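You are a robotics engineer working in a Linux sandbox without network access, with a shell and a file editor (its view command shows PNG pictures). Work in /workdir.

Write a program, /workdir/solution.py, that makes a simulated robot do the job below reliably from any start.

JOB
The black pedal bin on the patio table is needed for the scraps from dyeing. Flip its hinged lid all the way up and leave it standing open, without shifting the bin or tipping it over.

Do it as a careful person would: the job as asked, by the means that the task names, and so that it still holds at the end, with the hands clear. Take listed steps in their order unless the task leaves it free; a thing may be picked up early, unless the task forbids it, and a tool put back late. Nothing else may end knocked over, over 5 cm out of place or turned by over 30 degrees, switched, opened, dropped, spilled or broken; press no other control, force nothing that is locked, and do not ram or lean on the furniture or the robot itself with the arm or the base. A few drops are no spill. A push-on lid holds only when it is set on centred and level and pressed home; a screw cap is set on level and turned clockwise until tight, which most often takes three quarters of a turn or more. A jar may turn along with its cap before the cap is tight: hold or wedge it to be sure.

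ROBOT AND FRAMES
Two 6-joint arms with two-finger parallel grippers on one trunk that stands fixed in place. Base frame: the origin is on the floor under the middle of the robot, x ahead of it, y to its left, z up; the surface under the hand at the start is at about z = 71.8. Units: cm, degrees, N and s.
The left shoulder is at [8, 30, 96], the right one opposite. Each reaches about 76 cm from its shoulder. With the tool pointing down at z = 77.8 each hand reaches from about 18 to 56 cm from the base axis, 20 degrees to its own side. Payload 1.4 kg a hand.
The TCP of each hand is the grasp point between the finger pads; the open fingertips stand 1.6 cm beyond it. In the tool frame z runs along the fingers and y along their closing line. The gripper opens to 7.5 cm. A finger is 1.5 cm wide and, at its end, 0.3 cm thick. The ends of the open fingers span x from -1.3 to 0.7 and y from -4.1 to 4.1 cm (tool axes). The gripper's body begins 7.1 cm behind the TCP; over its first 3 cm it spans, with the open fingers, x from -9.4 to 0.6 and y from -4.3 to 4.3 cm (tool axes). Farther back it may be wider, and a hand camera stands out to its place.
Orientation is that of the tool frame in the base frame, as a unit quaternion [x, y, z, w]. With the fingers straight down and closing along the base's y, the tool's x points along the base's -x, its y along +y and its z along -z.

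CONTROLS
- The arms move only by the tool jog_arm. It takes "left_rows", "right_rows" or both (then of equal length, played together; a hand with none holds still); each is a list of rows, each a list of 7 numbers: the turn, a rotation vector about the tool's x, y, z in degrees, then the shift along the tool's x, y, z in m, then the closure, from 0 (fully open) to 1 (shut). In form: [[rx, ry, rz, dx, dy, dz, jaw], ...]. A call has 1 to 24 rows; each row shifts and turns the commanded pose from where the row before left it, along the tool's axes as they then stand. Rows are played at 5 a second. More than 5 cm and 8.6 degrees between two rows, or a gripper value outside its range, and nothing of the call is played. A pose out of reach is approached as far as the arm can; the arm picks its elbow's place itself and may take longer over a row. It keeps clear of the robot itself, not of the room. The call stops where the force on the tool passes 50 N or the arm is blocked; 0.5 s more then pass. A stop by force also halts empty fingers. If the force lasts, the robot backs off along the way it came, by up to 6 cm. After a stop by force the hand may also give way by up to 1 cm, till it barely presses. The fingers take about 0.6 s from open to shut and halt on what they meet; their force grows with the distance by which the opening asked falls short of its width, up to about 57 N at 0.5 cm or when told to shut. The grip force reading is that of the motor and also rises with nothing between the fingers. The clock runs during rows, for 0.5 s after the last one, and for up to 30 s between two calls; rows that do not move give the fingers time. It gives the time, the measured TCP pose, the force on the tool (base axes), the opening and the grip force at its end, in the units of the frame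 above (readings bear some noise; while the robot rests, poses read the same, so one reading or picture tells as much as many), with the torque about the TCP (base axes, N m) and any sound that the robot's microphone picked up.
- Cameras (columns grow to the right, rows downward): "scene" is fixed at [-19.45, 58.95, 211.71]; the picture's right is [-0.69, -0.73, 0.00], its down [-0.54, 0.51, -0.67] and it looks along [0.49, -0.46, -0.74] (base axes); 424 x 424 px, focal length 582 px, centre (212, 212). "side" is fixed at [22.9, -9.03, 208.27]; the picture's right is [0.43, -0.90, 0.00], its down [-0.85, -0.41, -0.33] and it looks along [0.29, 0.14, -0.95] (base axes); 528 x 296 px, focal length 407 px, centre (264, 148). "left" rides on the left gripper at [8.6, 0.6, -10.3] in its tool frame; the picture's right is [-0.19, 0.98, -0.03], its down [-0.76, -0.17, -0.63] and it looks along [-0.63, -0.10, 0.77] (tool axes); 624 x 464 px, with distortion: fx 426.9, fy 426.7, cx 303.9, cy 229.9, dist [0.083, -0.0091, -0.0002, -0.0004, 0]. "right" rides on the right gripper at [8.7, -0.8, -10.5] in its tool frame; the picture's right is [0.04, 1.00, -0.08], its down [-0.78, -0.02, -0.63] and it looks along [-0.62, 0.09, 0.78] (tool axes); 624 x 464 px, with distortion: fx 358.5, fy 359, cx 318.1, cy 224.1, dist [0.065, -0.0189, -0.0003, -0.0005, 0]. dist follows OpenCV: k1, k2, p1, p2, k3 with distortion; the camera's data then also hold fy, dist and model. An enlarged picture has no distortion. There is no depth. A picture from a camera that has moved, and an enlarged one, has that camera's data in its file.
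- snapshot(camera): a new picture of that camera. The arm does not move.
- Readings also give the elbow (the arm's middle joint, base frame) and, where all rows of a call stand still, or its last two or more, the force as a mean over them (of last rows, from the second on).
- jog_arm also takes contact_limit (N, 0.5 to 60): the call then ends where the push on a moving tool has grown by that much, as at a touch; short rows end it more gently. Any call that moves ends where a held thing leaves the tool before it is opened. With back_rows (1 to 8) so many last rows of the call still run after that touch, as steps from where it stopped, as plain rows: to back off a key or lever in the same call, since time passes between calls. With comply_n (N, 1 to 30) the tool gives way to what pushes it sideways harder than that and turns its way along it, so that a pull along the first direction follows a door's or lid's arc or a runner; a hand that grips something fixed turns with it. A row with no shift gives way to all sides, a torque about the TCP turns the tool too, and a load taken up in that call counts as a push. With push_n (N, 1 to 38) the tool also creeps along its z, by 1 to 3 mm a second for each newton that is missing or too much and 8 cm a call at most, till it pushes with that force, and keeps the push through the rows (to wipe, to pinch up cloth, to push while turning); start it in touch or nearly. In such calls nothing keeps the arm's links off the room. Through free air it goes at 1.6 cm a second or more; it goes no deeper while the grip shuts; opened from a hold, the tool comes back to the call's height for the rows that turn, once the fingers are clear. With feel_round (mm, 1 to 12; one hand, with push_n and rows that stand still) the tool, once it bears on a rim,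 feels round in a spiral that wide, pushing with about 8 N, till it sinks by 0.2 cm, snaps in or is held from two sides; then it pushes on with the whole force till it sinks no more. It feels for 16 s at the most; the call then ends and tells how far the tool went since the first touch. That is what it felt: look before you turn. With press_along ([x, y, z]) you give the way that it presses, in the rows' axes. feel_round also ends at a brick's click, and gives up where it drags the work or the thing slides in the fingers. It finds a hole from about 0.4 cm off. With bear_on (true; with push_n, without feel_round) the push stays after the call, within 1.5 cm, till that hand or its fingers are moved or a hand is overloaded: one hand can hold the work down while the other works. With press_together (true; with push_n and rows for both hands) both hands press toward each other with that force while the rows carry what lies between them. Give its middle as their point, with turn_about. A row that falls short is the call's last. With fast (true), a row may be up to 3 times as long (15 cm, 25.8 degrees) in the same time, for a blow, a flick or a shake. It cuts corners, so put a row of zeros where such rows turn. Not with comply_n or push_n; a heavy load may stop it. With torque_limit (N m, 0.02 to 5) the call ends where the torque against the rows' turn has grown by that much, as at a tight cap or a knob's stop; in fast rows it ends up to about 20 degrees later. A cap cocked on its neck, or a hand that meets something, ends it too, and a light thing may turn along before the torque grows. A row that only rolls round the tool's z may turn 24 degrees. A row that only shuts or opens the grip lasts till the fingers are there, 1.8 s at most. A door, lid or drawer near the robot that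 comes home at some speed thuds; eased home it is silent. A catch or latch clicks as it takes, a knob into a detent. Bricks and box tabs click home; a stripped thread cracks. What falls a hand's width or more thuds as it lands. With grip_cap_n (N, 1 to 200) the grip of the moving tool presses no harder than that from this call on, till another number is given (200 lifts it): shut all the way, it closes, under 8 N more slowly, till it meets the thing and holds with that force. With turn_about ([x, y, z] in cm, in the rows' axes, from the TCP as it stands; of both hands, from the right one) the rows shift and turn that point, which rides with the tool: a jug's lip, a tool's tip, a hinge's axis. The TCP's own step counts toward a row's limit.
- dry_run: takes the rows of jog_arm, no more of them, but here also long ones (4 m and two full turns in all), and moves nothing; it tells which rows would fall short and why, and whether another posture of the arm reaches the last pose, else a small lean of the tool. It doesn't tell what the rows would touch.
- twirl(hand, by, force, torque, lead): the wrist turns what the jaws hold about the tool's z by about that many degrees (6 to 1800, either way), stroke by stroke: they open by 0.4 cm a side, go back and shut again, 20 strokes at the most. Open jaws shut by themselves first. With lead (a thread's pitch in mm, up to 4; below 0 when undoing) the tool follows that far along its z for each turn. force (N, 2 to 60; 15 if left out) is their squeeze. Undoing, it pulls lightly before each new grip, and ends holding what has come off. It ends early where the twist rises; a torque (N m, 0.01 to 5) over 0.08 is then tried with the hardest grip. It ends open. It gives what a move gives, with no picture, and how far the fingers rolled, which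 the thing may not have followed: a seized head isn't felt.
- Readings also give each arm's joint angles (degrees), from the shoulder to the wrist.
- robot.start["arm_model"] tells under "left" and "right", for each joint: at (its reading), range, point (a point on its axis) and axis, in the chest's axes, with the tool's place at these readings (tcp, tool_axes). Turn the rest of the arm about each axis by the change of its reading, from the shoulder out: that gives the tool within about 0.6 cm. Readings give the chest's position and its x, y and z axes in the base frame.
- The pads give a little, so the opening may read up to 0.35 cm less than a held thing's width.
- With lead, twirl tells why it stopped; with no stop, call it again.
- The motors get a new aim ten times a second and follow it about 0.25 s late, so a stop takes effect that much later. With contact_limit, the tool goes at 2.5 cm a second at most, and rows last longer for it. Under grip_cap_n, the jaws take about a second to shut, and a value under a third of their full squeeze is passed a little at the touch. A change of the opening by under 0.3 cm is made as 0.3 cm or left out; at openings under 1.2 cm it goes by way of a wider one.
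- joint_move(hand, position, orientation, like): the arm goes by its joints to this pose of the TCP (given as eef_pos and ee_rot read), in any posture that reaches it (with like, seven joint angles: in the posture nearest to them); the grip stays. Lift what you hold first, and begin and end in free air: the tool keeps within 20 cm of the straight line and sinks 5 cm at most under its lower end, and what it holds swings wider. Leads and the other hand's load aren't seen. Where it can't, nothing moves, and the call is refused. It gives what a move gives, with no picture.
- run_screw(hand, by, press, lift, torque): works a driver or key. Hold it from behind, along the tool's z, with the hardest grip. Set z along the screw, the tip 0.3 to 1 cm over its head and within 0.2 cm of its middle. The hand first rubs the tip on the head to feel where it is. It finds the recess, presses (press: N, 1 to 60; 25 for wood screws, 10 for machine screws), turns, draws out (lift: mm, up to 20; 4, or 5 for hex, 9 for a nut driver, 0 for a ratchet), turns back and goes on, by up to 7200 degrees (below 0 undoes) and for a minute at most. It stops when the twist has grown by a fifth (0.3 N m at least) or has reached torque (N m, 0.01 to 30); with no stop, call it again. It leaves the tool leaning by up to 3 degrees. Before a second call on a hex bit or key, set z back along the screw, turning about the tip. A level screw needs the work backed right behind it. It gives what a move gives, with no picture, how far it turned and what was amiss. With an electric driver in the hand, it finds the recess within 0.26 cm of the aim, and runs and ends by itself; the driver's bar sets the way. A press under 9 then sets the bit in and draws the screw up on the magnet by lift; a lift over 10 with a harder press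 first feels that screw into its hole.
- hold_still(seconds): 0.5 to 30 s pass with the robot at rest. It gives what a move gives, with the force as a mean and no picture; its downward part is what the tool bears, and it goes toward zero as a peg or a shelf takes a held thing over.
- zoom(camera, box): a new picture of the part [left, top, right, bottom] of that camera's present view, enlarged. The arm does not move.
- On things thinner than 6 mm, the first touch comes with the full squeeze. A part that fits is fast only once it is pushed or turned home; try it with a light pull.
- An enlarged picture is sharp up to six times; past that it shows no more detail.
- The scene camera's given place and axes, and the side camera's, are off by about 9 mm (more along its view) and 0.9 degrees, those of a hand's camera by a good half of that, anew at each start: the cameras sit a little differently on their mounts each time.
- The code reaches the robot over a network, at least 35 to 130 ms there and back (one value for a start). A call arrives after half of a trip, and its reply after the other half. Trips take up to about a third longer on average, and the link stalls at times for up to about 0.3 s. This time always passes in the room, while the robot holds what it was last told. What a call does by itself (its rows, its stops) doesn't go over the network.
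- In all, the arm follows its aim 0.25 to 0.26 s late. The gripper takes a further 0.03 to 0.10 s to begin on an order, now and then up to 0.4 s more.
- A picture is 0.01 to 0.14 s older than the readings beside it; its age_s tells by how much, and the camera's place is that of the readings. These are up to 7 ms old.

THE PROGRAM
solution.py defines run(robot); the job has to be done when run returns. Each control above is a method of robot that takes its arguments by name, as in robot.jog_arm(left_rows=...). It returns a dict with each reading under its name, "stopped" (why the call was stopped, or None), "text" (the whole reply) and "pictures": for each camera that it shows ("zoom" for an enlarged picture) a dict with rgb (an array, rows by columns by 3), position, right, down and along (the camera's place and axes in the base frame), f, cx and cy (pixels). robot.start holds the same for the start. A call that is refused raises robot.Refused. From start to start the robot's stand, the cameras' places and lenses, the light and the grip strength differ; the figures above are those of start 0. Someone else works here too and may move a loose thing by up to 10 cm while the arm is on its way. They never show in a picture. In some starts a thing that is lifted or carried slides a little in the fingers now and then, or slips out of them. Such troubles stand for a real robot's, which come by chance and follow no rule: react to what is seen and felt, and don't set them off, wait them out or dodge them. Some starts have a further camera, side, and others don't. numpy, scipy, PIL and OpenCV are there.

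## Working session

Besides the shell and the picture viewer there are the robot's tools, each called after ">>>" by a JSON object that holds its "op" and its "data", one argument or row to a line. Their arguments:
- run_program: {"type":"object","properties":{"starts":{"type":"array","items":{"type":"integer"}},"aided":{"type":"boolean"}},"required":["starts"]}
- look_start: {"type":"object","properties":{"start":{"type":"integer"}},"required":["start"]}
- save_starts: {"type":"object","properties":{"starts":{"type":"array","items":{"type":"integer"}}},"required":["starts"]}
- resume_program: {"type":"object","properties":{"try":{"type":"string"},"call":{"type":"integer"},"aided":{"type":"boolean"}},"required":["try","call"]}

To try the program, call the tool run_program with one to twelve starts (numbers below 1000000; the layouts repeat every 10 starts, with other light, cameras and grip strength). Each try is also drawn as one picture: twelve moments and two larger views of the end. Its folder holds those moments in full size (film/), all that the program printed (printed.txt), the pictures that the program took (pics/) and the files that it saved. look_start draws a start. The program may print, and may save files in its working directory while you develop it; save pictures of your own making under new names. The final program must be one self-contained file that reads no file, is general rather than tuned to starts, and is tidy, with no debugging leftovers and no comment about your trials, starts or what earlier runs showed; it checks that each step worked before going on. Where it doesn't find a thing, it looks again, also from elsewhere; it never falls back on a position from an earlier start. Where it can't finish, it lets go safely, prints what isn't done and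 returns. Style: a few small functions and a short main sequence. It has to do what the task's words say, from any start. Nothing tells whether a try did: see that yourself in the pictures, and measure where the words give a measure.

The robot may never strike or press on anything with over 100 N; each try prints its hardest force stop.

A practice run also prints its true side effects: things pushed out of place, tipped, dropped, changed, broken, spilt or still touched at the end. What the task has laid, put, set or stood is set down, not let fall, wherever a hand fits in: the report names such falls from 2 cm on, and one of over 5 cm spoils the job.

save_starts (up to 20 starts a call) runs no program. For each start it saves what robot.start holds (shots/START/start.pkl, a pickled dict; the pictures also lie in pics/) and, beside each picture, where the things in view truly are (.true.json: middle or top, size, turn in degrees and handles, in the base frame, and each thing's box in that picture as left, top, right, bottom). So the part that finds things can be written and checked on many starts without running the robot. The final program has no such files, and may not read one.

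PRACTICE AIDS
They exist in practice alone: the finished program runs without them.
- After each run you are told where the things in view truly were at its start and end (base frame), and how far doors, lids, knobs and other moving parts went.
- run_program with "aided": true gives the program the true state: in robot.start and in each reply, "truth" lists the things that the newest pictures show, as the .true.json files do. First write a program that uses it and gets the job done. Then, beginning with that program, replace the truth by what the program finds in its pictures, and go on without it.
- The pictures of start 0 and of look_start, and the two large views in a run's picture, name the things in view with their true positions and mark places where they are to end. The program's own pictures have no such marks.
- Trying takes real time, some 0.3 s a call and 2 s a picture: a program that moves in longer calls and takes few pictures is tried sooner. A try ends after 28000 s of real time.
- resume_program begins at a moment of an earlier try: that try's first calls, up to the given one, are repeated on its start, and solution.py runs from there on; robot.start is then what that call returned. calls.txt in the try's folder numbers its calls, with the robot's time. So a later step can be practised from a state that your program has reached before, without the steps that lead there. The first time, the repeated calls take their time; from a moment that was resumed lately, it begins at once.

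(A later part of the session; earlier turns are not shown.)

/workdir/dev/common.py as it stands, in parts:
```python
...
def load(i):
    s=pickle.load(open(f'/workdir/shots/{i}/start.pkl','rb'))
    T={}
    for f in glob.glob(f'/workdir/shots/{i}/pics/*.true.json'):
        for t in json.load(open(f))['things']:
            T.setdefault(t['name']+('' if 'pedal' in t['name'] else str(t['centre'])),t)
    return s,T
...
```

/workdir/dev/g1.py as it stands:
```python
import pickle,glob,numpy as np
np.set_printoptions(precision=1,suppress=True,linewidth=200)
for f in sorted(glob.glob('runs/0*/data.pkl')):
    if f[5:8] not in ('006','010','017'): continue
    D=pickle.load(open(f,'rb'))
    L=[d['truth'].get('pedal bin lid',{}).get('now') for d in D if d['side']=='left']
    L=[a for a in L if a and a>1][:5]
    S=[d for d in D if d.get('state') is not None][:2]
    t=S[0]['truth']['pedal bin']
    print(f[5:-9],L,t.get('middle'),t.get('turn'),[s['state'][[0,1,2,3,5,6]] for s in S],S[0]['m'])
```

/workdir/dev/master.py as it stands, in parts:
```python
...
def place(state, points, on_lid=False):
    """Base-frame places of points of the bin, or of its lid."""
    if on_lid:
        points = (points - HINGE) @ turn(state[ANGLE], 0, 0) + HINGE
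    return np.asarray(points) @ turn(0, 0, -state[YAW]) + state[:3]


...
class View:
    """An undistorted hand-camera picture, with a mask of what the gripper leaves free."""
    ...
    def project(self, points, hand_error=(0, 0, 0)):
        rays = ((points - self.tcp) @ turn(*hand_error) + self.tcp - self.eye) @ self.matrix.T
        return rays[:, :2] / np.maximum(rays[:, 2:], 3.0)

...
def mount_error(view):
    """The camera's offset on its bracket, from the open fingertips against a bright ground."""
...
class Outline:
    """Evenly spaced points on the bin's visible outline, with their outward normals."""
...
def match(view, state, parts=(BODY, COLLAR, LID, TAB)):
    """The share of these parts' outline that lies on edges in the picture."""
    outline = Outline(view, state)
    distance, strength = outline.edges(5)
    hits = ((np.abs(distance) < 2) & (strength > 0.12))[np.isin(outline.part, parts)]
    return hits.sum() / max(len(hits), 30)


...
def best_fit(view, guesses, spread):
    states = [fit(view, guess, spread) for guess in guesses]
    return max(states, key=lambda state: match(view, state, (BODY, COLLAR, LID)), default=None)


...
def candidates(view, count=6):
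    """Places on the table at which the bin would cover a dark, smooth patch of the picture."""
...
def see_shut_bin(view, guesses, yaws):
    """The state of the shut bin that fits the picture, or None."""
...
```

```bash
cd /workdir && python3 - <<'E'
import pickle
D=pickle.load(open('runs/017_start88907/data.pkl','rb'))
print(D[1]['truth'])
E
sed -i "s/('006','010','017')/('008','009','010','011','017')/" dev/g1.py; python3 dev/g1.py; for f in runs/010*/log.txt; do echo $f; cat $f | cut -c1-220; done
```

```text
{'pedal bin lid': {'name': 'pedal bin lid', 'centre': [50.7, 10.9, 108.4], 'handles': [[51.1, -2.6, 107.1]], 'moves': 'turns', 'axis': [-1.0, -0.03, 0.0], 'pivot': [50.2, 23.5, 106.9], 'now': -0.0, 'shut_open': [0.0, 94.0]}, 'pedal bin': {'name': 'pedal bin', 'centre': [50.7, 11.0, 89.3], 'size': [25.0, 25.0, 34.5], 'yaw': 2.0, 'tilt': 0, 'foot_top_z': [72.0, 106.5]}}
runs/010_start20/log.txt
1 see [ 55.    8.2 107.8  -0.5   0.    4.3   3.6   0. ] [0.82, 0.95, 1.0] m [-0.7 -0.   1.1]
3 see [ 55.    8.1 107.9  -0.5   0.    3.2   4.7   0. ] [0.99, 0.95, 1.0] m [-0.7 -0.   1.1]
4 t=13.7 measure (0,) -0.3 0.00 true -0.0 [55.5, 20.1, 106.7] lag [-0.   0.1 -0.7]
5 t=13.7 measure (42,) 30.1 0.01 true 28.6 [55.5, 20.1, 106.7] lag [-0.1  0.3  0.6]
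6 t=13.7 measure (68,) 54.9 0.01 true 54.1 [55.5, 20.1, 106.7] lag [-0.3  0.3  1.2]
7 t=13.7 measure (96,) 82.6 0.01 true 82.7 [55.5, 20.1, 106.7] lag [ 0.1  0.6 -0.8]
8 t=13.7 measure (0,) -2.9 0.01 true 82.7 [55.5, 20.1, 106.7] lag [ 0.1  0.6 -0.8]
9 t=13.7 measure (102,) 84.8 0.02 true 84.9 [55.5, 20.1, 106.7] lag [ 0.1  0.5 -0.7]
10 t=13.7 measure (102,) 86.5 0.01 true 86.5 [55.5, 20.1, 106.7] lag [ 0.1  0.4 -0.5]
11 t=13.7 measure (102,) 88.4 0.00 true 88.1 [55.5, 20.1, 106.7] lag [ 0.1  0.4 -0.4]
12 t=13.7 measure (102,) 90.4 0.01 true 89.5 [55.5, 20.1, 106.7] lag [ 0.2  0.4 -0.4]
13 t=13.7 measure (102,) 91.7 0.01 true 91.1 [55.5, 20.1, 106.7] lag [ 0.2  0.3 -0.4]
14 t=13.7 measure (102,) 93.9 0.01 true 93.5 [55.5, 20.1, 106.7] lag [ 0.2  0.4 -0.5]
15 t=13.7 measure (102,) 94.8 0.01 true 94.0 [55.5, 20.1, 106.7] lag [ 0.2  0.3 -0.5]
16 t=13.7 measure (102,) 94.2 0.10 true 94.0 [55.6, 20.2, 106.7] lag [ 0.   0.6 -0.5]
17 t=13.7 measure (102,) 94.9 0.09 true 94.0 [55.6, 20.2, 106.7] lag [-0.1 -0.   0.4]
runs/010_start21/log.txt
1 see [ 49.7   2.8 107.9   0.7   0.   -0.6   1.1   0. ] [1.0, 0.88, 1.0] m [ 0.9 -0.2  0.2]
3 see [ 49.3   3.  107.8   1.    0.   -1.1   0.9   0. ] [0.99, 0.93, 1.0] m [ 0.9 -0.2  0.2]
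4 t=13.5 measure (0,) 0.2 0.00 true -0.0 [50.0, 15.8, 106.2] lag [-0.   0.  -0.5]
5 t=13.5 measure (42,) 30.2 0.01 true 29.4 [50.0, 15.8, 106.2] lag [-0.1  0.3  0.2]
6 t=13.5 measure (68,) 54.2 0.01 true 53.1 [50.0, 15.8, 106.2] lag [-0.   0.2  0.8]
7 t=13.5 measure (96,) 81.9 0.01 true 81.1 [50.0, 15.8, 106.2] lag [-0.   0.6 -0.4]
8 t=13.5 measure (0,) -2.5 0.00 true 81.1 [50.0, 15.8, 106.2] lag [-0.   0.6 -0.4]
9 t=13.5 measure (102,) 84.1 0.01 true 83.3 [50.0, 15.8, 106.2] lag [-0.   0.6 -0.3]
10 t=13.5 measure (102,) 85.7 0.01 true 85.0 [50.0, 15.8, 106.2] lag [ 0.   0.5 -0.1]
11 t=13.5 measure (102,) 87.4 0.00 true 86.7 [50.0, 15.8, 106.2] lag [ 0.1  0.5 -0.2]
12 t=13.5 measure (102,) 89.0 0.01 true 88.4 [50.0, 15.8, 106.2] lag [ 0.2  0.4 -0.2]
13 t=13.5 measure (102,) 90.9 0.01 true 90.3 [50.0, 15.8, 106.2] lag [ 0.1  0.4 -0.2]
14 t=13.5 measure (102,) 92.3 0.01 true 91.9 [50.0, 15.8, 106.2] lag [ 0.2  0.4 -0.3]
15 t=13.5 measure (102,) 94.6 0.01 true 94.0 [50.0, 15.8, 106.2] lag [ 0.3  0.3 -0.3]
16 t=13.5 measure (102,) 94.7 0.01 true 94.0 [50.0, 15.8, 106.2] lag [ 0.1  0.6 -0.3]
17 t=13.5 measure (102,) 94.6 0.10 true 94.0 [50.0, 15.9, 106.2] lag [-0.   0.8 -0.3]
18 t=13.5 measure (102,) 94.6 0.10 true 94.0 [50.0, 15.9, 106.2] lag [ 0.1 -0.1  0.1]
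runs/010_start22/log.txt
1 see [ 55.4   2.9 107.   -7.8   0.   -1.1  -3.5   0. ] [0.96, 0.97, 1.0] m [ 0.5 -0.1 -1.1]
3 see [ 55.    3.2 106.9  -7.2   0.   -0.5  -3.5   0. ] [0.98, 0.97, 1.0] m [ 0.5 -0.1 -1.1]
4 t=13.5 measure (0,) -0.0 0.01 true -0.0 [55.4, 15.6, 107.5] lag [-0.   0.1 -0.5]
5 t=13.5 measure (42,) 29.2 0.00 true 28.2 [55.4, 15.6, 107.5] lag [-0.1  0.3  0.9]
6 t=13.5 measure (68,) 53.8 0.00 true 53.1 [55.4, 15.6, 107.5] lag [0.1 0.  1. ]
7 t=13.5 measure (96,) 81.0 0.00 true 80.6 [55.4, 15.6, 107.5] lag [ 0.2  0.7 -0.8]
8 t=13.5 measure (0,) -2.6 0.00 true 80.6 [55.4, 15.6, 107.5] lag [ 0.2  0.7 -0.8]
9 t=13.5 measure (102,) 83.5 0.00 true 82.9 [55.4, 15.6, 107.5] lag [ 0.2  0.5 -0.7]
10 t=13.5 measure (102,) 85.4 0.01 true 84.8 [55.4, 15.6, 107.5] lag [ 0.1  0.4 -0.6]
11 t=13.5 measure (102,) 86.8 0.00 true 86.3 [55.4, 15.6, 107.5] lag [ 0.1  0.4 -0.5]
12 t=13.5 measure (102,) 88.3 0.00 true 87.5 [55.4, 15.6, 107.5] lag [ 0.2  0.4 -0.4]
13 t=13.5 measure (102,) 90.3 0.00 true 89.2 [55.4, 15.6, 107.5] lag [ 0.2  0.4 -0.3]
14 t=13.5 measure (102,) 92.3 0.00 true 91.2 [55.4, 15.6, 107.5] lag [ 0.2  0.3 -0.2]
15 t=13.5 measure (102,) 94.1 0.00 true 93.2 [55.4, 15.6, 107.5] lag [ 0.3  0.3 -0.3]
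16 t=13.5 measure (102,) 95.1 0.06 true 94.0 [55.4, 15.6, 107.5] lag [ 0.3  0.3 -0.3]
17 t=13.5 measure (102,) 95.1 0.33 true 94.0 [55.6, 15.8, 107.5] lag [ 0.1  0.4 -0.2]
18 t=13.5 measure (102,) 95.2 0.33 true 94.0 [55.6, 15.8, 107.5] lag [-0.1 -0.2  0.5]
runs/010_start23/log.txt
1 see [ 53.6   6.4 108.1   5.4   0.    2.5   3.7   0. ] [0.98, 0.88, 1.0] m [-0.6  0.1  0.6]
3 see [ 53.4   5.5 108.5   6.    0.    1.7   4.4   0. ] [0.97, 0.95, 1.0] m [-0.6  0.1  0.6]
4 t=14.0 measure (0,) 0.1 0.00 true -0.0 [53.6, 17.8, 107.1] lag [ 0.1  0.1 -0.5]
5 t=14.0 measure (42,) 29.9 0.01 true 29.2 [53.6, 17.8, 107.1] lag [-0.2  0.2  0.5]
6 t=14.0 measure (68,) 55.0 0.00 true 54.3 [53.6, 17.8, 107.1] lag [-0.2  0.3  1.2]
7 t=14.0 measure (96,) 82.8 0.00 true 83.1 [53.6, 17.8, 107.1] lag [ 0.   0.6 -0.6]
8 t=14.0 measure (0,) -2.5 0.00 true 83.1 [53.6, 17.8, 107.1] lag [ 0.   0.6 -0.6]
9 t=14.0 measure (102,) 85.0 0.00 true 85.2 [53.6, 17.8, 107.1] lag [ 0.   0.6 -0.4]
10 t=14.0 measure (102,) 86.5 0.00 true 86.7 [53.6, 17.8, 107.1] lag [ 0.   0.5 -0.3]
11 t=14.0 measure (102,) 88.3 0.00 true 88.5 [53.6, 17.8, 107.1] lag [ 0.1  0.4 -0.2]
12 t=14.0 measure (102,) 89.7 0.00 true 89.9 [53.6, 17.8, 107.1] lag [ 0.2  0.4 -0.3]
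13 t=14.0 measure (102,) 91.8 0.00 true 92.0 [53.6, 17.8, 107.1] lag [ 0.2  0.4 -0.3]
14 t=14.0 measure (102,) 93.8 0.00 true 94.0 [53.6, 17.8, 107.1] lag [ 0.2  0.4 -0.4]
15 t=14.0 measure (102,) 93.8 0.00 true 94.0 [53.6, 17.8, 107.1] lag [ 0.2  0.5 -0.3]
16 t=14.0 measure (102,) 93.8 0.03 true 94.0 [53.6, 17.8, 107.1] lag [-0.2  0.8 -0.5]
17 t=14.0 measure (102,) 93.8 0.04 true 94.0 [53.6, 17.8, 107.1] lag [0.1 0.1 0.3]
runs/010_start24/log.txt
1 see [ 57.8   9.8 107.8   0.6   0.    0.5   0.1   0. ] [0.95, 0.89, 1.0] m [-0.2 -0.2  0.7]
3 see [ 57.2   9.5 108.4   1.4   0.    0.1   0.4   0. ] [0.96, 0.99, 1.0] m [-0.2 -0.2  0.7]
4 t=13.3 measure (0,) -0.1 0.00 true -0.0 [57.0, 21.8, 107.6] lag [ 0.2  0.1 -0.7]
5 t=13.3 measure (42,) 27.9 0.01 true 27.7 [57.0, 21.8, 107.6] lag [-0.2  0.5  0.9]
6 t=13.3 measure (68,) 54.3 0.01 true 53.6 [57.0, 21.8, 107.6] lag [-0.1  0.3  0.7]
7 t=13.3 measure (96,) 80.2 0.00 true 81.3 [57.0, 21.8, 107.6] lag [ 0.1  0.8 -0.8]
8 t=13.3 measure (0,) 1.0 0.00 true 81.3 [57.0, 21.8, 107.6] lag [ 0.1  0.8 -0.8]
9 t=13.3 measure (102,) 83.1 0.00 true 84.0 [57.0, 21.8, 107.6] lag [ 0.1  0.6 -0.7]
10 t=13.3 measure (102,) 85.0 0.00 true 86.1 [57.0, 21.8, 107.6] lag [ 0.1  0.4 -0.5]
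11 t=13.3 measure (102,) 87.0 0.00 true 88.0 [57.0, 21.8, 107.6] lag [ 0.1  0.3 -0.5]
12 t=13.3 measure (102,) 88.3 0.00 true 89.4 [57.0, 21.8, 107.6] lag [ 0.1  0.3 -0.4]
13 t=13.3 measure (102,) 89.7 0.00 true 90.8 [57.0, 21.8, 107.6] lag [ 0.2  0.3 -0.5]
14 t=13.3 measure (102,) 91.4 0.01 true 92.6 [57.0, 21.8, 107.6] lag [ 0.2  0.4 -0.6]
15 t=13.3 measure (102,) 92.8 0.00 true 94.0 [57.0, 21.8, 107.6] lag [ 0.2  0.4 -0.6]
16 t=13.3 measure (102,) 92.8 0.05 true 94.0 [57.0, 21.8, 107.6] lag [ 0.1  0.6 -0.6]
17 t=13.3 measure (102,) 92.9 0.16 true 94.0 [57.1, 21.9, 107.6] lag [-0.1  0.9 -0.7]
18 t=13.3 measure (102,) 92.9 0.15 true 94.0 [57.1, 21.9, 107.6] lag [-0.3  0.1  0.7]
runs/010_start25/log.txt
1 see [ 60.    9.5 107.3  -1.3   0.   -3.4  -1.3   0. ] [1.0, 0.95, 1.0] m [-0.   0.5 -0.1]
3 see [ 59.2   8.8 107.9  -0.3   0.   -2.7  -1.9   0. ] [0.97, 0.95, 1.0] m [-0.   0.5 -0.1]
4 t=13.3 measure (0,) -0.1 0.01 true -0.0 [59.5, 21.6, 107.5] lag [ 0.1  0.  -0.8]
5 t=13.3 measure (42,) 29.1 0.01 true 28.0 [59.5, 21.6, 107.5] lag [-0.   0.3  1. ]
6 t=13.3 measure (68,) 56.8 0.01 true 53.7 [59.5, 21.6, 107.5] lag [-0.   0.1  0.8]
7 t=13.3 measure (96,) 84.5 0.01 true 81.1 [59.5, 21.6, 107.5] lag [ 0.2  0.6 -1. ]
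8 t=13.3 measure (0,) -0.2 0.01 true 81.1 [59.5, 21.6, 107.5] lag [ 0.2  0.6 -1. ]
9 t=13.3 measure (102,) 87.0 0.01 true 83.4 [59.5, 21.6, 107.5] lag [ 0.2  0.5 -0.8]
10 t=13.3 measure (102,) 88.9 0.01 true 85.3 [59.5, 21.6, 107.5] lag [ 0.2  0.3 -0.7]
11 t=13.3 measure (102,) 90.5 0.01 true 86.9 [59.5, 21.6, 107.5] lag [ 0.2  0.3 -0.5]
12 t=13.3 measure (102,) 91.9 0.01 true 88.2 [59.5, 21.6, 107.5] lag [ 0.3  0.3 -0.5]
13 t=13.3 measure (102,) 93.8 0.01 true 89.9 [59.5, 21.6, 107.5] lag [ 0.3  0.3 -0.5]
14 t=13.3 measure (102,) 95.5 0.01 true 91.5 [59.5, 21.6, 107.5] lag [ 0.3  0.2 -0.6]
15 t=13.3 measure (102,) 97.3 0.01 true 93.5 [59.5, 21.6, 107.5] lag [ 0.4  0.2 -0.6]
16 t=13.3 measure (102,) 98.2 0.01 true 94.0 [59.5, 21.6, 107.5] lag [ 0.3  0.3 -0.6]
17 t=13.3 measure (102,) 98.3 0.10 true 94.0 [59.5, 21.6, 107.5] lag [ 0.1  0.6 -0.7]
18 t=13.3 measure (102,) 98.4 0.09 true 94.0 [59.5, 21.6, 107.5] lag [-0.3  0.1  0.6]
runs/010_start26/log.txt
1 see [ 59.1  12.6 106.6   5.1   0.    0.7   1.1   0. ] [0.88, 0.95, 0.97] m [ 0.3 -0.3 -0. ]
3 see [ 58.2  12.1 107.4   6.3   0.    0.2   1.7   0. ] [1.0, 0.94, 1.0] m [ 0.3 -0.3 -0. ]
4 t=13.1 measure (0,) -0.1 0.01 true -0.0 [57.2, 24.3, 106.4] lag [ 0.1  0.2 -0.7]
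5 t=13.1 measure (42,) 30.0 0.01 true 28.3 [57.2, 24.3, 106.4] lag [-0.1  0.4  0.7]
6 t=13.1 measure (68,) 53.7 0.01 true 53.2 [57.2, 24.3, 106.4] lag [-0.1  0.3  0.9]
7 t=13.1 measure (96,) 81.1 0.01 true 81.8 [57.2, 24.3, 106.4] lag [ 0.1  0.7 -0.9]
8 t=13.1 measure (0,) -3.3 0.01 true 81.8 [57.2, 24.3, 106.4] lag [ 0.1  0.7 -0.9]
9 t=13.1 measure (102,) 82.9 0.01 true 83.6 [57.2, 24.3, 106.4] lag [ 0.1  0.7 -0.8]
10 t=13.1 measure (102,) 84.4 0.01 true 85.3 [57.2, 24.3, 106.4] lag [ 0.1  0.6 -0.6]
11 t=13.1 measure (102,) 86.2 0.01 true 86.9 [57.2, 24.3, 106.4] lag [ 0.2  0.5 -0.6]
12 t=13.1 measure (102,) 87.9 0.01 true 88.7 [57.2, 24.3, 106.4] lag [ 0.2  0.4 -0.5]
13 t=13.1 measure (102,) 89.1 0.01 true 89.9 [57.2, 24.3, 106.4] lag [ 0.2  0.5 -0.6]
14 t=13.1 measure (102,) 90.7 0.01 true 91.6 [57.2, 24.3, 106.4] lag [ 0.2  0.4 -0.5]
15 t=13.1 measure (102,) 93.0 0.01 true 94.0 [57.2, 24.3, 106.4] lag [ 0.3  0.4 -0.7]
16 t=13.1 measure (102,) 93.0 0.03 true 94.0 [57.3, 24.3, 106.4] lag [ 0.1  0.5 -0.6]
17 t=13.1 measure (102,) 93.0 0.07 true 94.0 [57.3, 24.4, 106.4] lag [-0.2  0.8 -0.8]
18 t=13.1 measure (102,) 93.1 0.08 true 94.0 [57.3, 24.4, 106.4] lag [-0.5  0.1  0.6]
runs/010_start27/log.txt
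1 see [ 50.1  11.9 107.3   3.1   0.    1.9   1.2   0. ] [0.98, 0.86, 1.0] m [ 0.7 -0.7 -0.9]
3 see [ 50.1  11.2 107.7   3.6   0.    1.8   1.7   0. ] [0.99, 0.98, 1.0] m [ 0.7 -0.7 -0.9]
4 t=13.3 measure (0,) -0.2 0.01 true -0.0 [50.2, 23.5, 106.9] lag [-0.  -0.  -0.7]
5 t=13.3 measure (42,) 32.1 0.01 true 27.8 [50.2, 23.5, 106.9] lag [-0.2  0.4  1.2]
6 t=13.3 measure (68,) 1.6 0.01 true 53.9 [50.2, 23.5, 106.9] lag [-0.3  0.2  1.2]
7 see [ 50.1  12.  107.1   3.1   0.    1.7   1.5   0. ] [0.98, 0.89, 1.0] m [ 0.7 -0.7 -0.9]
9 see [ 50.1  11.2 107.7   3.6   0.    1.8   1.7   0. ] [1.0, 0.9, 1.0] m [ 0.7 -0.7 -0.9]
10 t=35.9 measure (0,) -0.1 0.00 true -0.0 [50.2, 23.5, 106.9] lag [-0.1 -0.  -0.4]
11 t=35.9 measure (42,) 32.4 0.00 true 28.1 [50.2, 23.5, 106.9] lag [-0.1  0.5  0.9]
12 t=35.9 measure (68,) 55.4 0.00 true 53.4 [50.2, 23.5, 106.9] lag [-0.4  0.3  1.3]
13 t=35.9 measure (96,) 89.7 0.00 true 82.3 [50.2, 23.5, 106.9] lag [ 0.1  0.6 -0.5]
14 t=35.9 measure (0,) 1.5 0.01 true 82.3 [50.2, 23.5, 106.9] lag [ 0.1  0.6 -0.5]
15 t=35.9 measure (102,) 90.2 0.01 true 84.4 [50.2, 23.5, 106.9] lag [ 0.1  0.5 -0.4]
16 t=35.9 measure (102,) 35.3 0.00 true 86.4 [50.2, 23.5, 106.9] lag [ 0.1  0.4 -0.3]
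17 t=35.9 measure (102,) 1.4 0.01 true 87.8 [50.2, 23.5, 106.9] lag [ 0.1  0.4 -0.3]
18 t=35.9 measure (102,) 94.8 0.01 true 89.2 [50.2, 23.5, 106.9] lag [ 0.1  0.4 -0.3]
19 t=35.9 measure (102,) 97.5 0.00 true 90.7 [50.2, 23.5, 106.9] lag [ 0.1  0.4 -0.3]
20 t=35.9 measure (102,) 105.5 0.01 true 92.9 [50.2, 23.5, 106.9] lag [ 0.1  0.3 -0.4]
21 t=35.9 measure (102,) 106.3 0.01 true 94.0 [50.2, 23.5, 106.9] lag [ 0.1  0.3 -0.5]
22 t=35.9 measure (102,) 106.5 0.02 true 94.0 [50.2, 23.6, 106.9] lag [-0.   0.6 -0.5]
23 t=35.9 measure (102,) 106.5 0.08 true 94.0 [50.2, 23.6, 106.9] lag [-0.4  1.  -0.8]
24 t=35.9 measure (102,) 106.8 0.08 true 94.0 [50.2, 23.6, 106.9] lag [-0.1 -0.   0.3]
runs/010_start29/log.txt
1 see [ 52.2   5.9 107.2  -4.1   0.   -0.8   0.3   0. ] [0.94, 0.96, 1.0] m [-0.5 -0.3  0.2]
3 see [ 51.7   6.2 107.4  -3.8   0.   -1.1   0.1   0. ] [0.99, 0.95, 1.0] m [-0.5 -0.3  0.2]
4 t=13.7 measure (0,) -0.3 0.00 true -0.0 [51.7, 18.9, 106.7] lag [-0.   0.1 -0.5]
5 t=13.7 measure (42,) 29.6 0.00 true 28.4 [51.7, 18.9, 106.7] lag [-0.2  0.5  0.5]
6 t=13.7 measure (68,) 54.2 0.00 true 53.6 [51.7, 18.9, 106.7] lag [0.1 0.  0.6]
7 t=13.7 measure (96,) 76.6 0.01 true 81.0 [51.7, 18.9, 106.7] lag [ 0.   0.6 -0.6]
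8 t=13.7 measure (0,) 3.0 0.01 true 81.0 [51.7, 18.9, 106.7] lag [ 0.   0.6 -0.6]
9 t=13.7 measure (102,) 78.4 0.00 true 83.0 [51.7, 18.9, 106.7] lag [ 0.1  0.6 -0.4]
10 t=13.7 measure (102,) 80.3 0.01 true 84.8 [51.7, 18.9, 106.7] lag [ 0.1  0.5 -0.3]
11 t=13.7 measure (102,) 84.2 0.01 true 86.1 [51.7, 18.9, 106.7] lag [ 0.1  0.5 -0.2]
12 t=13.7 measure (102,) 86.0 0.00 true 88.0 [51.7, 18.9, 106.7] lag [ 0.1  0.4 -0.2]
13 t=13.7 measure (102,) 85.3 0.01 true 90.0 [51.7, 18.9, 106.7] lag [ 0.2  0.3 -0.2]
14 t=13.7 measure (102,) 88.7 0.02 true 91.7 [51.7, 18.9, 106.7] lag [ 0.3  0.2 -0.3]
15 t=13.7 measure (102,) 91.3 0.01 true 94.0 [51.7, 18.9, 106.7] lag [ 0.2  0.3 -0.3]
16 t=13.7 measure (102,) 91.8 0.03 true 94.0 [51.7, 18.9, 106.7] lag [ 0.1  0.4 -0.3]
17 t=13.7 measure (102,) 89.4 0.29 true 94.0 [51.8, 19.1, 106.7] lag [ 0.   0.5 -0.3]
18 t=13.7 measure (102,) 90.2 0.65 true 94.0 [51.9, 19.3, 106.7] lag [-0.1  0.7 -0.3]
19 t=13.7 measure (102,) 92.0 0.63 true 94.0 [51.9, 19.3, 106.7] lag [ 0.1 -0.2  0. ]Traceback (most recent call last):
  File "/workdir/dev/g1.py", line 9, in <module>
    t=S[0]['truth']['pedal bin']
      ~^^^
IndexError: list index out of range
```

```bash
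cd /workdir && cat > dev/g2.py <<'E'
import pickle,sys,numpy as np,cv2
sys.path.insert(0,'dev')
from master import *
np.set_printoptions(precision=2,suppress=True,linewidth=200)
D=pickle.load(open('runs/017_start88907/data.pkl','rb'))
ims=[]
for i,d in enumerate(D[:14]):
    print(i,d['side'],d['truth'].get('pedal bin lid',{}).get('now'),d.get('state'),d['m'])
def draw(v,s):
    im=np.clip(v.rgb**.7*255**.3,0,255).astype(np.uint8).copy()
    o=Outline(v,s)
    for p,k in zip(o.at,o.part): cv2.circle(im,tuple(p.round().astype(int)),1,[(255,0,0),(0,255,0),(0,255,255),(255,255,0)][k],-1)
    return im
for d in [d for d in D if d.get('state') is not None][:3]:
    v=View(d['pic'],d['pose'],d['m']);ims.append(draw(v,d['state']));print([match(v,d['state'],[p]) for p in range(4)],d['state'])
cv2.imwrite('dev/m.png',np.hstack(ims)[...,::-1])
E
python3 dev/g2.py
```

```text
0 right -0.0 None [0. 0. 0.]
1 right -0.0 [ 50.12  12.22 109.47 -27.78   0.     3.92   0.54   0.  ] [ 0.64 -0.09  0.5 ]
2 left -0.0 None [0. 0. 0.]
3 right -0.0 [ 50.36  13.07 108.68 -26.92   0.     3.56   1.52   0.  ] [ 0.64 -0.09  0.5 ]
4 left -0.0 None [0. 0. 0.]
5 left -0.0 None [0. 0. 0.]
6 left -0.0 None [0. 0. 0.]
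7 left 26.7 None [0. 0. 0.]
8 left 69.0 None [0. 0. 0.]
9 left 94.0 None [0. 0. 0.]
10 left 94.0 None [0. 0. 0.]
11 left 94.0 None [0. 0. 0.]
12 left 94.0 None [0. 0. 0.]
13 right 94.0 None [ 0.64 -0.09  0.5 ]
[np.float64(0.9636363636363636), np.float64(0.16666666666666666), np.float64(0.9038461538461539), np.float64(0.8918918918918919)] [ 50.12  12.22 109.47 -27.78   0.     3.92   0.54   0.  ]
[np.float64(0.7708333333333334), np.float64(0.1), np.float64(0.9682539682539683), np.float64(0.6515151515151515)] [ 50.36  13.07 108.68 -26.92   0.     3.56   1.52   0.  ]
[np.float64(0.9777777777777777), np.float64(0.13333333333333333), np.float64(0.7555555555555555), np.float64(0.9333333333333333)] [ 50.19  15.26 111.9  -16.52   0.     9.28  -1.53   0.  ]
```

View /workdir/dev/m.png

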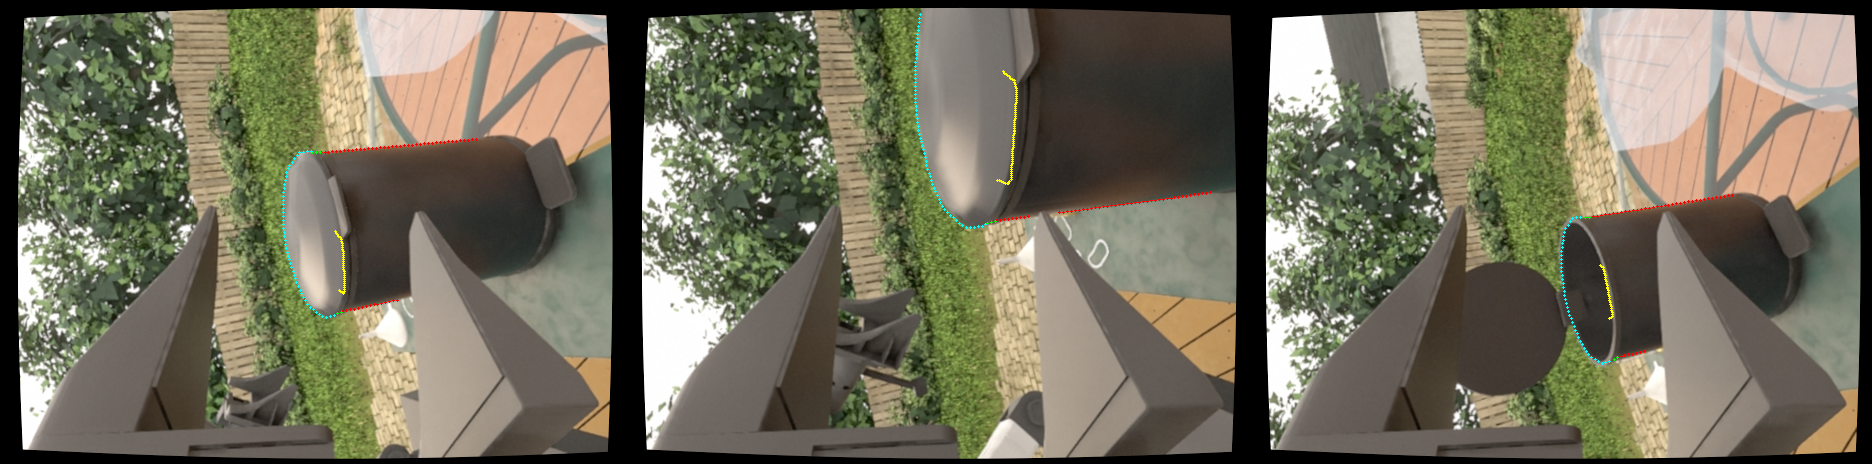

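>>> {"op": "save_starts", "data": {
  "starts": [130,241,352,463,574,685,796,807,1018,1129,31470,52681,73902,14123,25344,46565,67786,88907,109128,230349]
}}

```text
shots/130: start.pkl, pics/000_scene.true.json, pics/000_right.true.json, pics/000_left.true.json, pics/000_side.true.json
shots/241: start.pkl, pics/000_scene.true.json, pics/000_right.true.json, pics/000_left.true.json, pics/000_side.true.json
shots/352: start.pkl, pics/000_scene.true.json, pics/000_right.true.json, pics/000_left.true.json, pics/000_side.true.json
shots/463: start.pkl, pics/000_scene.true.json, pics/000_right.true.json, pics/000_left.true.json, pics/000_side.true.json
shots/574: start.pkl, pics/000_scene.true.json, pics/000_right.true.json, pics/000_left.true.json, pics/000_side.true.json
shots/685: start.pkl, pics/000_scene.true.json, pics/000_right.true.json, pics/000_left.true.json, pics/000_side.true.json
shots/796: start.pkl, pics/000_scene.true.json, pics/000_right.true.json, pics/000_left.true.json, pics/000_side.true.json
shots/807: start.pkl, pics/000_scene.true.json, pics/000_right.true.json, pics/000_left.true.json, pics/000_side.true.json
shots/1018: start.pkl, pics/000_scene.true.json, pics/000_right.true.json, pics/000_left.true.json, pics/000_side.true.json
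shots/1129: start.pkl, pics/000_scene.true.json, pics/000_right.true.json, pics/000_left.true.json, pics/000_side.true.json
shots/31470: start.pkl, pics/000_scene.true.json, pics/000_right.true.json, pics/000_left.true.json, pics/000_side.true.json
shots/52681: start.pkl, pics/000_scene.true.json, pics/000_right.true.json, pics/000_left.true.json, pics/000_side.true.json
shots/73902: start.pkl, pics/000_scene.true.json, pics/000_right.true.json, pics/000_left.true.json, pics/000_side.true.json
shots/14123: start.pkl, pics/000_scene.true.json, pics/000_right.true.json, pics/000_left.true.json, pics/000_side.true.json
shots/25344: start.pkl, pics/000_scene.true.json, pics/000_right.true.json, pics/000_left.true.json, pics/000_side.true.json
shots/46565: start.pkl, pics/000_scene.true.json, pics/000_right.true.json, pics/000_left.true.json, pics/000_side.true.json
shots/67786: start.pkl, pics/000_scene.true.json, pics/000_right.true.json, pics/000_left.true.json, pics/000_side.true.json
shots/88907: start.pkl, pics/000_scene.true.json, pics/000_right.true.json, pics/000_left.true.json, pics/000_side.true.json
shots/109128: start.pkl, pics/000_scene.true.json, pics/000_right.true.json, pics/000_left.true.json, pics/000_side.true.json
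shots/230349: start.pkl, pics/000_scene.true.json, pics/000_right.true.json, pics/000_left.true.json, pics/000_side.true.json
```

>>> {"op": "save_starts", "data": {
  "starts": [451565,672787,20,21,22,23,24,25,26,27,28,29]
}}

```text
shots/451565: start.pkl, pics/000_scene.true.json, pics/000_right.true.json, pics/000_left.true.json, pics/000_side.true.json
shots/672787: start.pkl, pics/000_scene.true.json, pics/000_right.true.json, pics/000_left.true.json, pics/000_side.true.json
shots/20: start.pkl, pics/000_scene.true.json, pics/000_right.true.json, pics/000_left.true.json, pics/000_side.true.json
shots/21: start.pkl, pics/000_scene.true.json, pics/000_right.true.json, pics/000_left.true.json, pics/000_side.true.json
shots/22: start.pkl, pics/000_scene.true.json, pics/000_right.true.json, pics/000_left.true.json, pics/000_side.true.json
shots/23: start.pkl, pics/000_scene.true.json, pics/000_right.true.json, pics/000_left.true.json, pics/000_side.true.json
shots/24: start.pkl, pics/000_scene.true.json, pics/000_right.true.json, pics/000_left.true.json, pics/000_side.true.json
shots/25: start.pkl, pics/000_scene.true.json, pics/000_right.true.json, pics/000_left.true.json, pics/000_side.true.json
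shots/26: start.pkl, pics/000_scene.true.json, pics/000_right.true.json, pics/000_left.true.json, pics/000_side.true.json
shots/27: start.pkl, pics/000_scene.true.json, pics/000_right.true.json, pics/000_left.true.json, pics/000_side.true.json
shots/28: start.pkl, pics/000_scene.true.json, pics/000_right.true.json, pics/000_left.true.json, pics/000_side.true.json
shots/29: start.pkl, pics/000_scene.true.json, pics/000_right.true.json, pics/000_left.true.json, pics/000_side.true.json
```

```bash
cd /workdir && cat runs/016_start88907/pics/007_right.json; echo; ls shots | tr '\n' ' '; echo; for r in 006_start10 007_start* 010_start20 014_start130; do ls runs/$r/pics 2>/dev/null| grep right.png | tr '\n' ' '; echo; done; nproc; ls runs | tr '\n' ' '
```

```text
{"position": [39.47, -42.53, 123.93], "right": [-0.1811, -0.3069, -0.9344], "down": [-0.9723, 0.1987, 0.1233], "along": [0.1479, 0.9308, -0.3344], "f": 375.9, "cx": 329.6, "cy": 242.0, "fy": 376.2, "dist": [0.0869, -0.014, -0.0013, -0.0017, 0], "model": "radial", "age_s": 0.021}
0 1 10 1018 109128 11 1129 12 13 130 14 14123 15 16 17 18 19 2 20 21 22 23 230349 24 241 25 25344 26 27 28 29 3 31470 352 4 451565 463 46565 5 52681 574 6 672787 67786 685 7 73902 796 8 807 88907 9 900 9001 9012 9023 9034 9045 9056 9067 9078 9089 9090 911 922 933 944 955 966 977 988 999 
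000_right.png 005_right.png 007_right.png 010_right.png 012_right.png 

000_right.png 005_right.png 007_right.png 012_right.png 
000_right.png 005_right.png 007_right.png 012_right.png 
2
002_start10 002_start2 003_start2 004_start2 005_start5 005_start7 005_start8 006_start10 006_start11 006_start12 006_start13 006_start14 006_start15 006_start16 006_start17 006_start18 006_start19 008_start20 008_start26 008_start28 009_start28 010_start20 010_start21 010_start22 010_start23 010_start24 010_start25 010_start26 010_start27 010_start29 011_start27 012_start26 012_start29 013_start26 014_start1018 014_start1129 014_start130 014_start241 014_start352 014_start463 014_start574 014_start685 014_start796 014_start807 015_start26 016_start109128 016_start14123 016_start230349 016_start25344 016_start31470 016_start451565 016_start46565 016_start52681 016_start672787 016_start67786 016_start73902 016_start88907 017_start88907 
```

```bash
cd /workdir && cat > dev/ds.py <<'E'
import pickle,glob,json,os,sys,numpy as np
from PIL import Image
from scipy.spatial.transform import Rotation
def load(run,name,gap=7.5):
    s=run.split('start')[-1];side=name.split('_')[1]
    S=pickle.load(open(f'/workdir/shots/{s}/start.pkl','rb'))
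    p0=S['pictures'][side];R0=Rotation.from_quat(S[side+'_ee_rot']).as_matrix()
    C=lambda p:np.array([p['right'],p['down'],p['along']]).T
    rel=R0.T@C(p0);off=R0.T@(np.array(p0['position'])-S[side+'_eef_pos'])
    p=json.load(open(f'{run}/pics/{name}.json'));p['rgb']=np.array(Image.open(f'{run}/pics/{name}.png').convert('RGB'));p['position']=np.array(p['position'])
    R=Rotation.from_matrix(C(p)@rel.T).as_matrix()
    return p,(p['position']-R@off,R,gap)
def truth(run):
    s=int(run.split('start')[-1])
    for k in (s,s%10,s%10+10,s%10+20):
        for f in glob.glob(f'/workdir/shots/{k}/pics/*.true.json'):
            J=json.load(open(f))
            for t in (J if isinstance(J,list) else J.get('things',[])):
                if t['name']=='pedal bin': return t
E
cat > dev/g3.py <<'E'
import sys;sys.path.insert(0,'dev')
from ds import *
from master import *
np.set_printoptions(precision=1,suppress=True,linewidth=200)
out=[]
for run in sorted(glob.glob('runs/01[046]_*')+['runs/009_start28']):
    m=mount_error(View(*load(run,'005_right'),np.zeros(3)))
    if m is None: m=np.zeros(3)
    a,b,l=load(run,'007_right'),load(run,'012_right'),load(run,'011_left')
    v=View(*a,m);c=candidates(v)
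    s0=best_fit(v,c,[3,3,3,0,0,3,3,0])
    s=see_shut_bin(v,c,np.arange(-40,41.));s2=see_shut_bin(View(*b,m),[s],[s[3]])
    t=truth(run)
    out.append(dict(run=run,a=a,b=b,l=l,m=m,c=c,s0=s0,s=s,s2=s2,t=t))
    print(run[5:],t['centre'],t['yaw'],s0[[0,1,2,5,6]],s[[0,1,2,3,5,6]],s2[[0,1,2,3,5,6]])
pickle.dump(out,open('dev/G.pkl','wb'))
E
python3 dev/g3.py
```

```text
009_start28 [50.3, 1.0, 89.6] -3.0 [ 51.8   0.7 106.2  -2.3  -4.4] [ 51.8   0.7 106.3  -3.5  -2.3  -4.4] [ 51.7   0.9 106.3  -3.2  -1.6  -4.8]
010_start20 [55.2, 7.6, 89.0] -1.0 [ 55.    8.2 107.7   4.3   3.6] [ 55.    8.2 107.8  -0.5   4.3   3.6] [ 55.    8.1 107.9  -0.5   3.2   4.7]
010_start21 [50.2, 3.3, 88.6] 1.0 [ 49.8   2.8 107.8  -0.6   1. ] [ 49.7   2.8 107.8   0.7  -0.6   1.1] [ 49.3   3.  107.8   1.   -1.1   0.9]
010_start22 [53.9, 3.2, 89.9] -7.0 [ 55.4   2.9 107.   -1.1  -3.5] [ 55.4   2.9 107.   -7.8  -1.1  -3.5] [ 55.    3.1 106.9  -7.2  -0.5  -3.5]
010_start23 [54.5, 5.3, 89.4] 4.0 [ 53.7   6.4 108.1   2.5   3.5] [ 53.7   6.4 108.    5.3   2.5   3.7] [ 53.4   5.5 108.5   6.    1.7   4.4]
010_start24 [57.3, 9.3, 90.0] 1.0 [ 57.9   9.9 107.8   0.4  -0. ] [ 57.8   9.8 107.9   0.6   0.5   0.1] [ 57.2   9.5 108.4   1.4   0.1   0.4]
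010_start25 [59.4, 9.1, 89.9] 0.0 [ 60.    9.5 107.3  -3.5  -1.1] [ 60.    9.5 107.4  -1.3  -3.4  -1.3] [ 59.2   8.8 108.   -0.3  -2.7  -1.9]
010_start26 [58.5, 11.9, 88.7] 6.0 [ 59.2  12.6 106.6   0.7   1. ] [ 59.1  12.6 106.6   5.2   0.7   1.1] [ 58.3  12.1 107.4   6.3   0.2   1.7]
010_start27 [50.7, 11.0, 89.3] 2.0 [ 50.2  12.  107.2   1.9   1. ] [ 50.1  11.9 107.2   3.1   1.9   1.2] [ 50.1  11.2 107.6   3.6   1.8   1.7]
010_start29 [51.1, 6.4, 89.0] -3.0 [ 52.3   5.9 107.3  -0.8   0.1] [ 52.2   5.9 107.2  -4.1  -0.8   0.3] [ 51.7   6.3 107.5  -3.8  -1.1   0.1]
014_start1018 [50.3, 1.0, 89.6] -3.0 [ 51.8   0.7 106.3  -1.8  -4.5] [ 51.7   0.7 106.3  -3.2  -1.8  -4.5] [ 51.6   0.8 106.2  -2.9  -1.1  -4.8]
014_start1129 [51.1, 6.4, 89.0] -3.0 [ 51.9   5.9 107.3  -0.5  -0.2] [ 51.9   5.9 107.3  -3.5  -0.4  -0.1] [ 51.5   6.3 107.4  -3.4  -0.7  -0.1]
014_start130 [55.2, 7.6, 89.0] -1.0 [ 55.    7.9 107.8   4.2   3.4] [ 55.1   7.9 107.9  -0.6   4.2   3.3] [ 55.1   8.  107.9  -0.6   3.1   4.4]
014_start241 [50.2, 3.3, 88.6] 1.0 [ 50.    2.8 107.7  -1.5   0.5] [ 50.    2.8 107.7   0.3  -1.5   0.6] [ 49.6   3.  107.7   0.7  -1.7   0.4]
014_start352 [53.9, 3.2, 89.9] -7.0 [ 55.3   2.9 107.   -1.8  -3. ] [ 55.3   2.9 107.   -7.8  -1.8  -2.9] [ 55.1   3.1 107.   -7.3  -1.5  -3.1]
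014_start463 [54.5, 5.3, 89.4] 4.0 [ 53.6   6.1 108.5   3.2   2.7] [ 53.4   6.  108.5   5.8   3.2   2.9] [ 53.4   5.5 108.6   6.    2.3   3.7]
014_start574 [57.3, 9.3, 90.0] 1.0 [ 57.9   9.9 107.8  -0.1   0.1] [ 57.9   9.8 107.8   0.6  -0.1   0.1] [ 57.2   9.3 108.4   1.4  -0.5   0.3]
014_start685 [59.4, 9.1, 89.9] 0.0 [ 59.5   9.5 107.   -3.3  -0.9] [ 59.6   9.6 107.   -0.6  -3.3  -1. ] [ 58.9   8.8 107.9   0.4  -2.2  -1.9]
014_start796 [58.5, 11.9, 88.7] 6.0 [ 59.7  12.4 106.7   0.5   1.4] [ 59.5  12.3 106.3   4.    0.3   1.9] [ 58.5  12.1 107.3   5.4  -0.1   2.2]
014_start807 [50.7, 11.0, 89.3] 2.0 [ 50.7  12.1 107.1   1.5   1.3] [ 50.5  12.  107.    2.5   1.5   1.5] [ 50.4  11.1 107.6   2.9   1.4   1.6]
016_start109128 [50.3, 1.0, 89.6] -3.0 [ 52.4   0.5 106.2  -2.6  -5. ] [ 52.4   0.5 106.3  -4.6  -2.6  -5. ] [ 52.1   0.9 106.3  -4.1  -1.8  -5.4]
016_start14123 [54.5, 5.3, 89.4] 4.0 [ 53.1   6.1 108.5   2.8   3.3] [ 53.    6.1 108.6   6.4   2.8   3.4] [ 53.1   5.5 108.6   6.4   1.7   4.1]
016_start230349 [51.1, 6.4, 89.0] -3.0 [ 51.7   6.  107.3  -0.    0.5] [ 51.7   6.1 107.2  -3.4  -0.    0.6] [ 51.3   6.4 107.4  -3.1  -0.5   0.7]
016_start25344 [57.3, 9.3, 90.0] 1.0 [ 57.8   9.3 108.5   0.1  -0.3] [ 57.6   9.3 108.4   0.8   0.1  -0.2] [ 57.3   9.5 108.4   1.   -0.6   0.2]
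016_start31470 [55.2, 7.6, 89.0] -1.0 [ 54.9   8.  107.7   3.7   3.6] [ 55.    8.  107.7  -0.2   3.7   3.5] [ 54.9   8.1 107.9  -0.4   2.5   4.5]
016_start451565 [59.4, 9.1, 89.9] 0.0 [ 59.6   9.5 106.9  -3.2  -0.9] [ 59.6   9.5 107.   -0.7  -3.2  -0.9] [ 58.9   8.9 107.8   0.4  -2.2  -1.6]
016_start46565 [59.4, 9.1, 89.9] 0.0 [ 59.5   8.8 107.8  -2.6  -0.8] [ 59.4   8.7 107.9  -0.6  -2.5  -1. ] [ 59.1   8.7 107.9  -0.2  -2.3  -1.4]
016_start52681 [50.2, 3.3, 88.6] 1.0 [ 49.9   2.7 107.7  -1.5   0.8] [ 49.8   2.7 107.7   0.3  -1.5   0.8] [ 49.4   3.1 107.7   0.8  -1.9   0.5]
016_start672787 [50.7, 11.0, 89.3] 2.0 [ 50.3  12.  107.1   0.7   1.5] [ 50.1  12.  106.9   2.5   0.5   2. ] [ 50.2  11.2 107.5   3.6   0.5   2. ]
016_start67786 [58.5, 11.9, 88.7] 6.0 [ 60.3  12.4 106.5   0.1   1. ] [ 60.   12.2 106.4   2.8   0.    1.3] [ 58.8  12.2 107.4   4.8  -0.3   1.7]
016_start73902 [53.9, 3.2, 89.9] -7.0 [ 55.    3.  106.9  -1.6  -3.1] [ 55.    3.  106.9  -7.1  -1.6  -3. ] [ 54.7   3.2 106.9  -6.6  -1.1  -3.1]
016_start88907 [50.7, 11.0, 89.3] 2.0 [ 49.9  11.7 107.3   1.5   1.5] [ 49.8  11.5 107.5   3.8   1.6   1.6] [ 50.3  11.5 107.6   3.6   1.    1.6]
```

```bash
cd /workdir && cat > dev/g4.py <<'E'
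import sys;sys.path.insert(0,'dev')
from ds import *
from master import *
G=pickle.load(open('dev/G.pkl','rb'))
T=[]
for g in G[-12:]:
    v=View(*g['a'],g['m']);c=v.project(place(g['s'],np.array([[0,-6,-16.]])),g['s'][5:])[0]
    im=cv2.getRectSubPix(v.rgb,(330,210),tuple(c-[20,0]))
    T.append(cv2.resize(np.clip(im**.7*255**.3,0,255),None,fx=1.4,fy=1.4))
cv2.imwrite('dev/m.png',np.vstack([np.hstack(T[i:i+4]) for i in (0,4,8)])[...,::-1].astype(np.uint8))
E
python3 dev/g4.py
```

```text
(no output)
```

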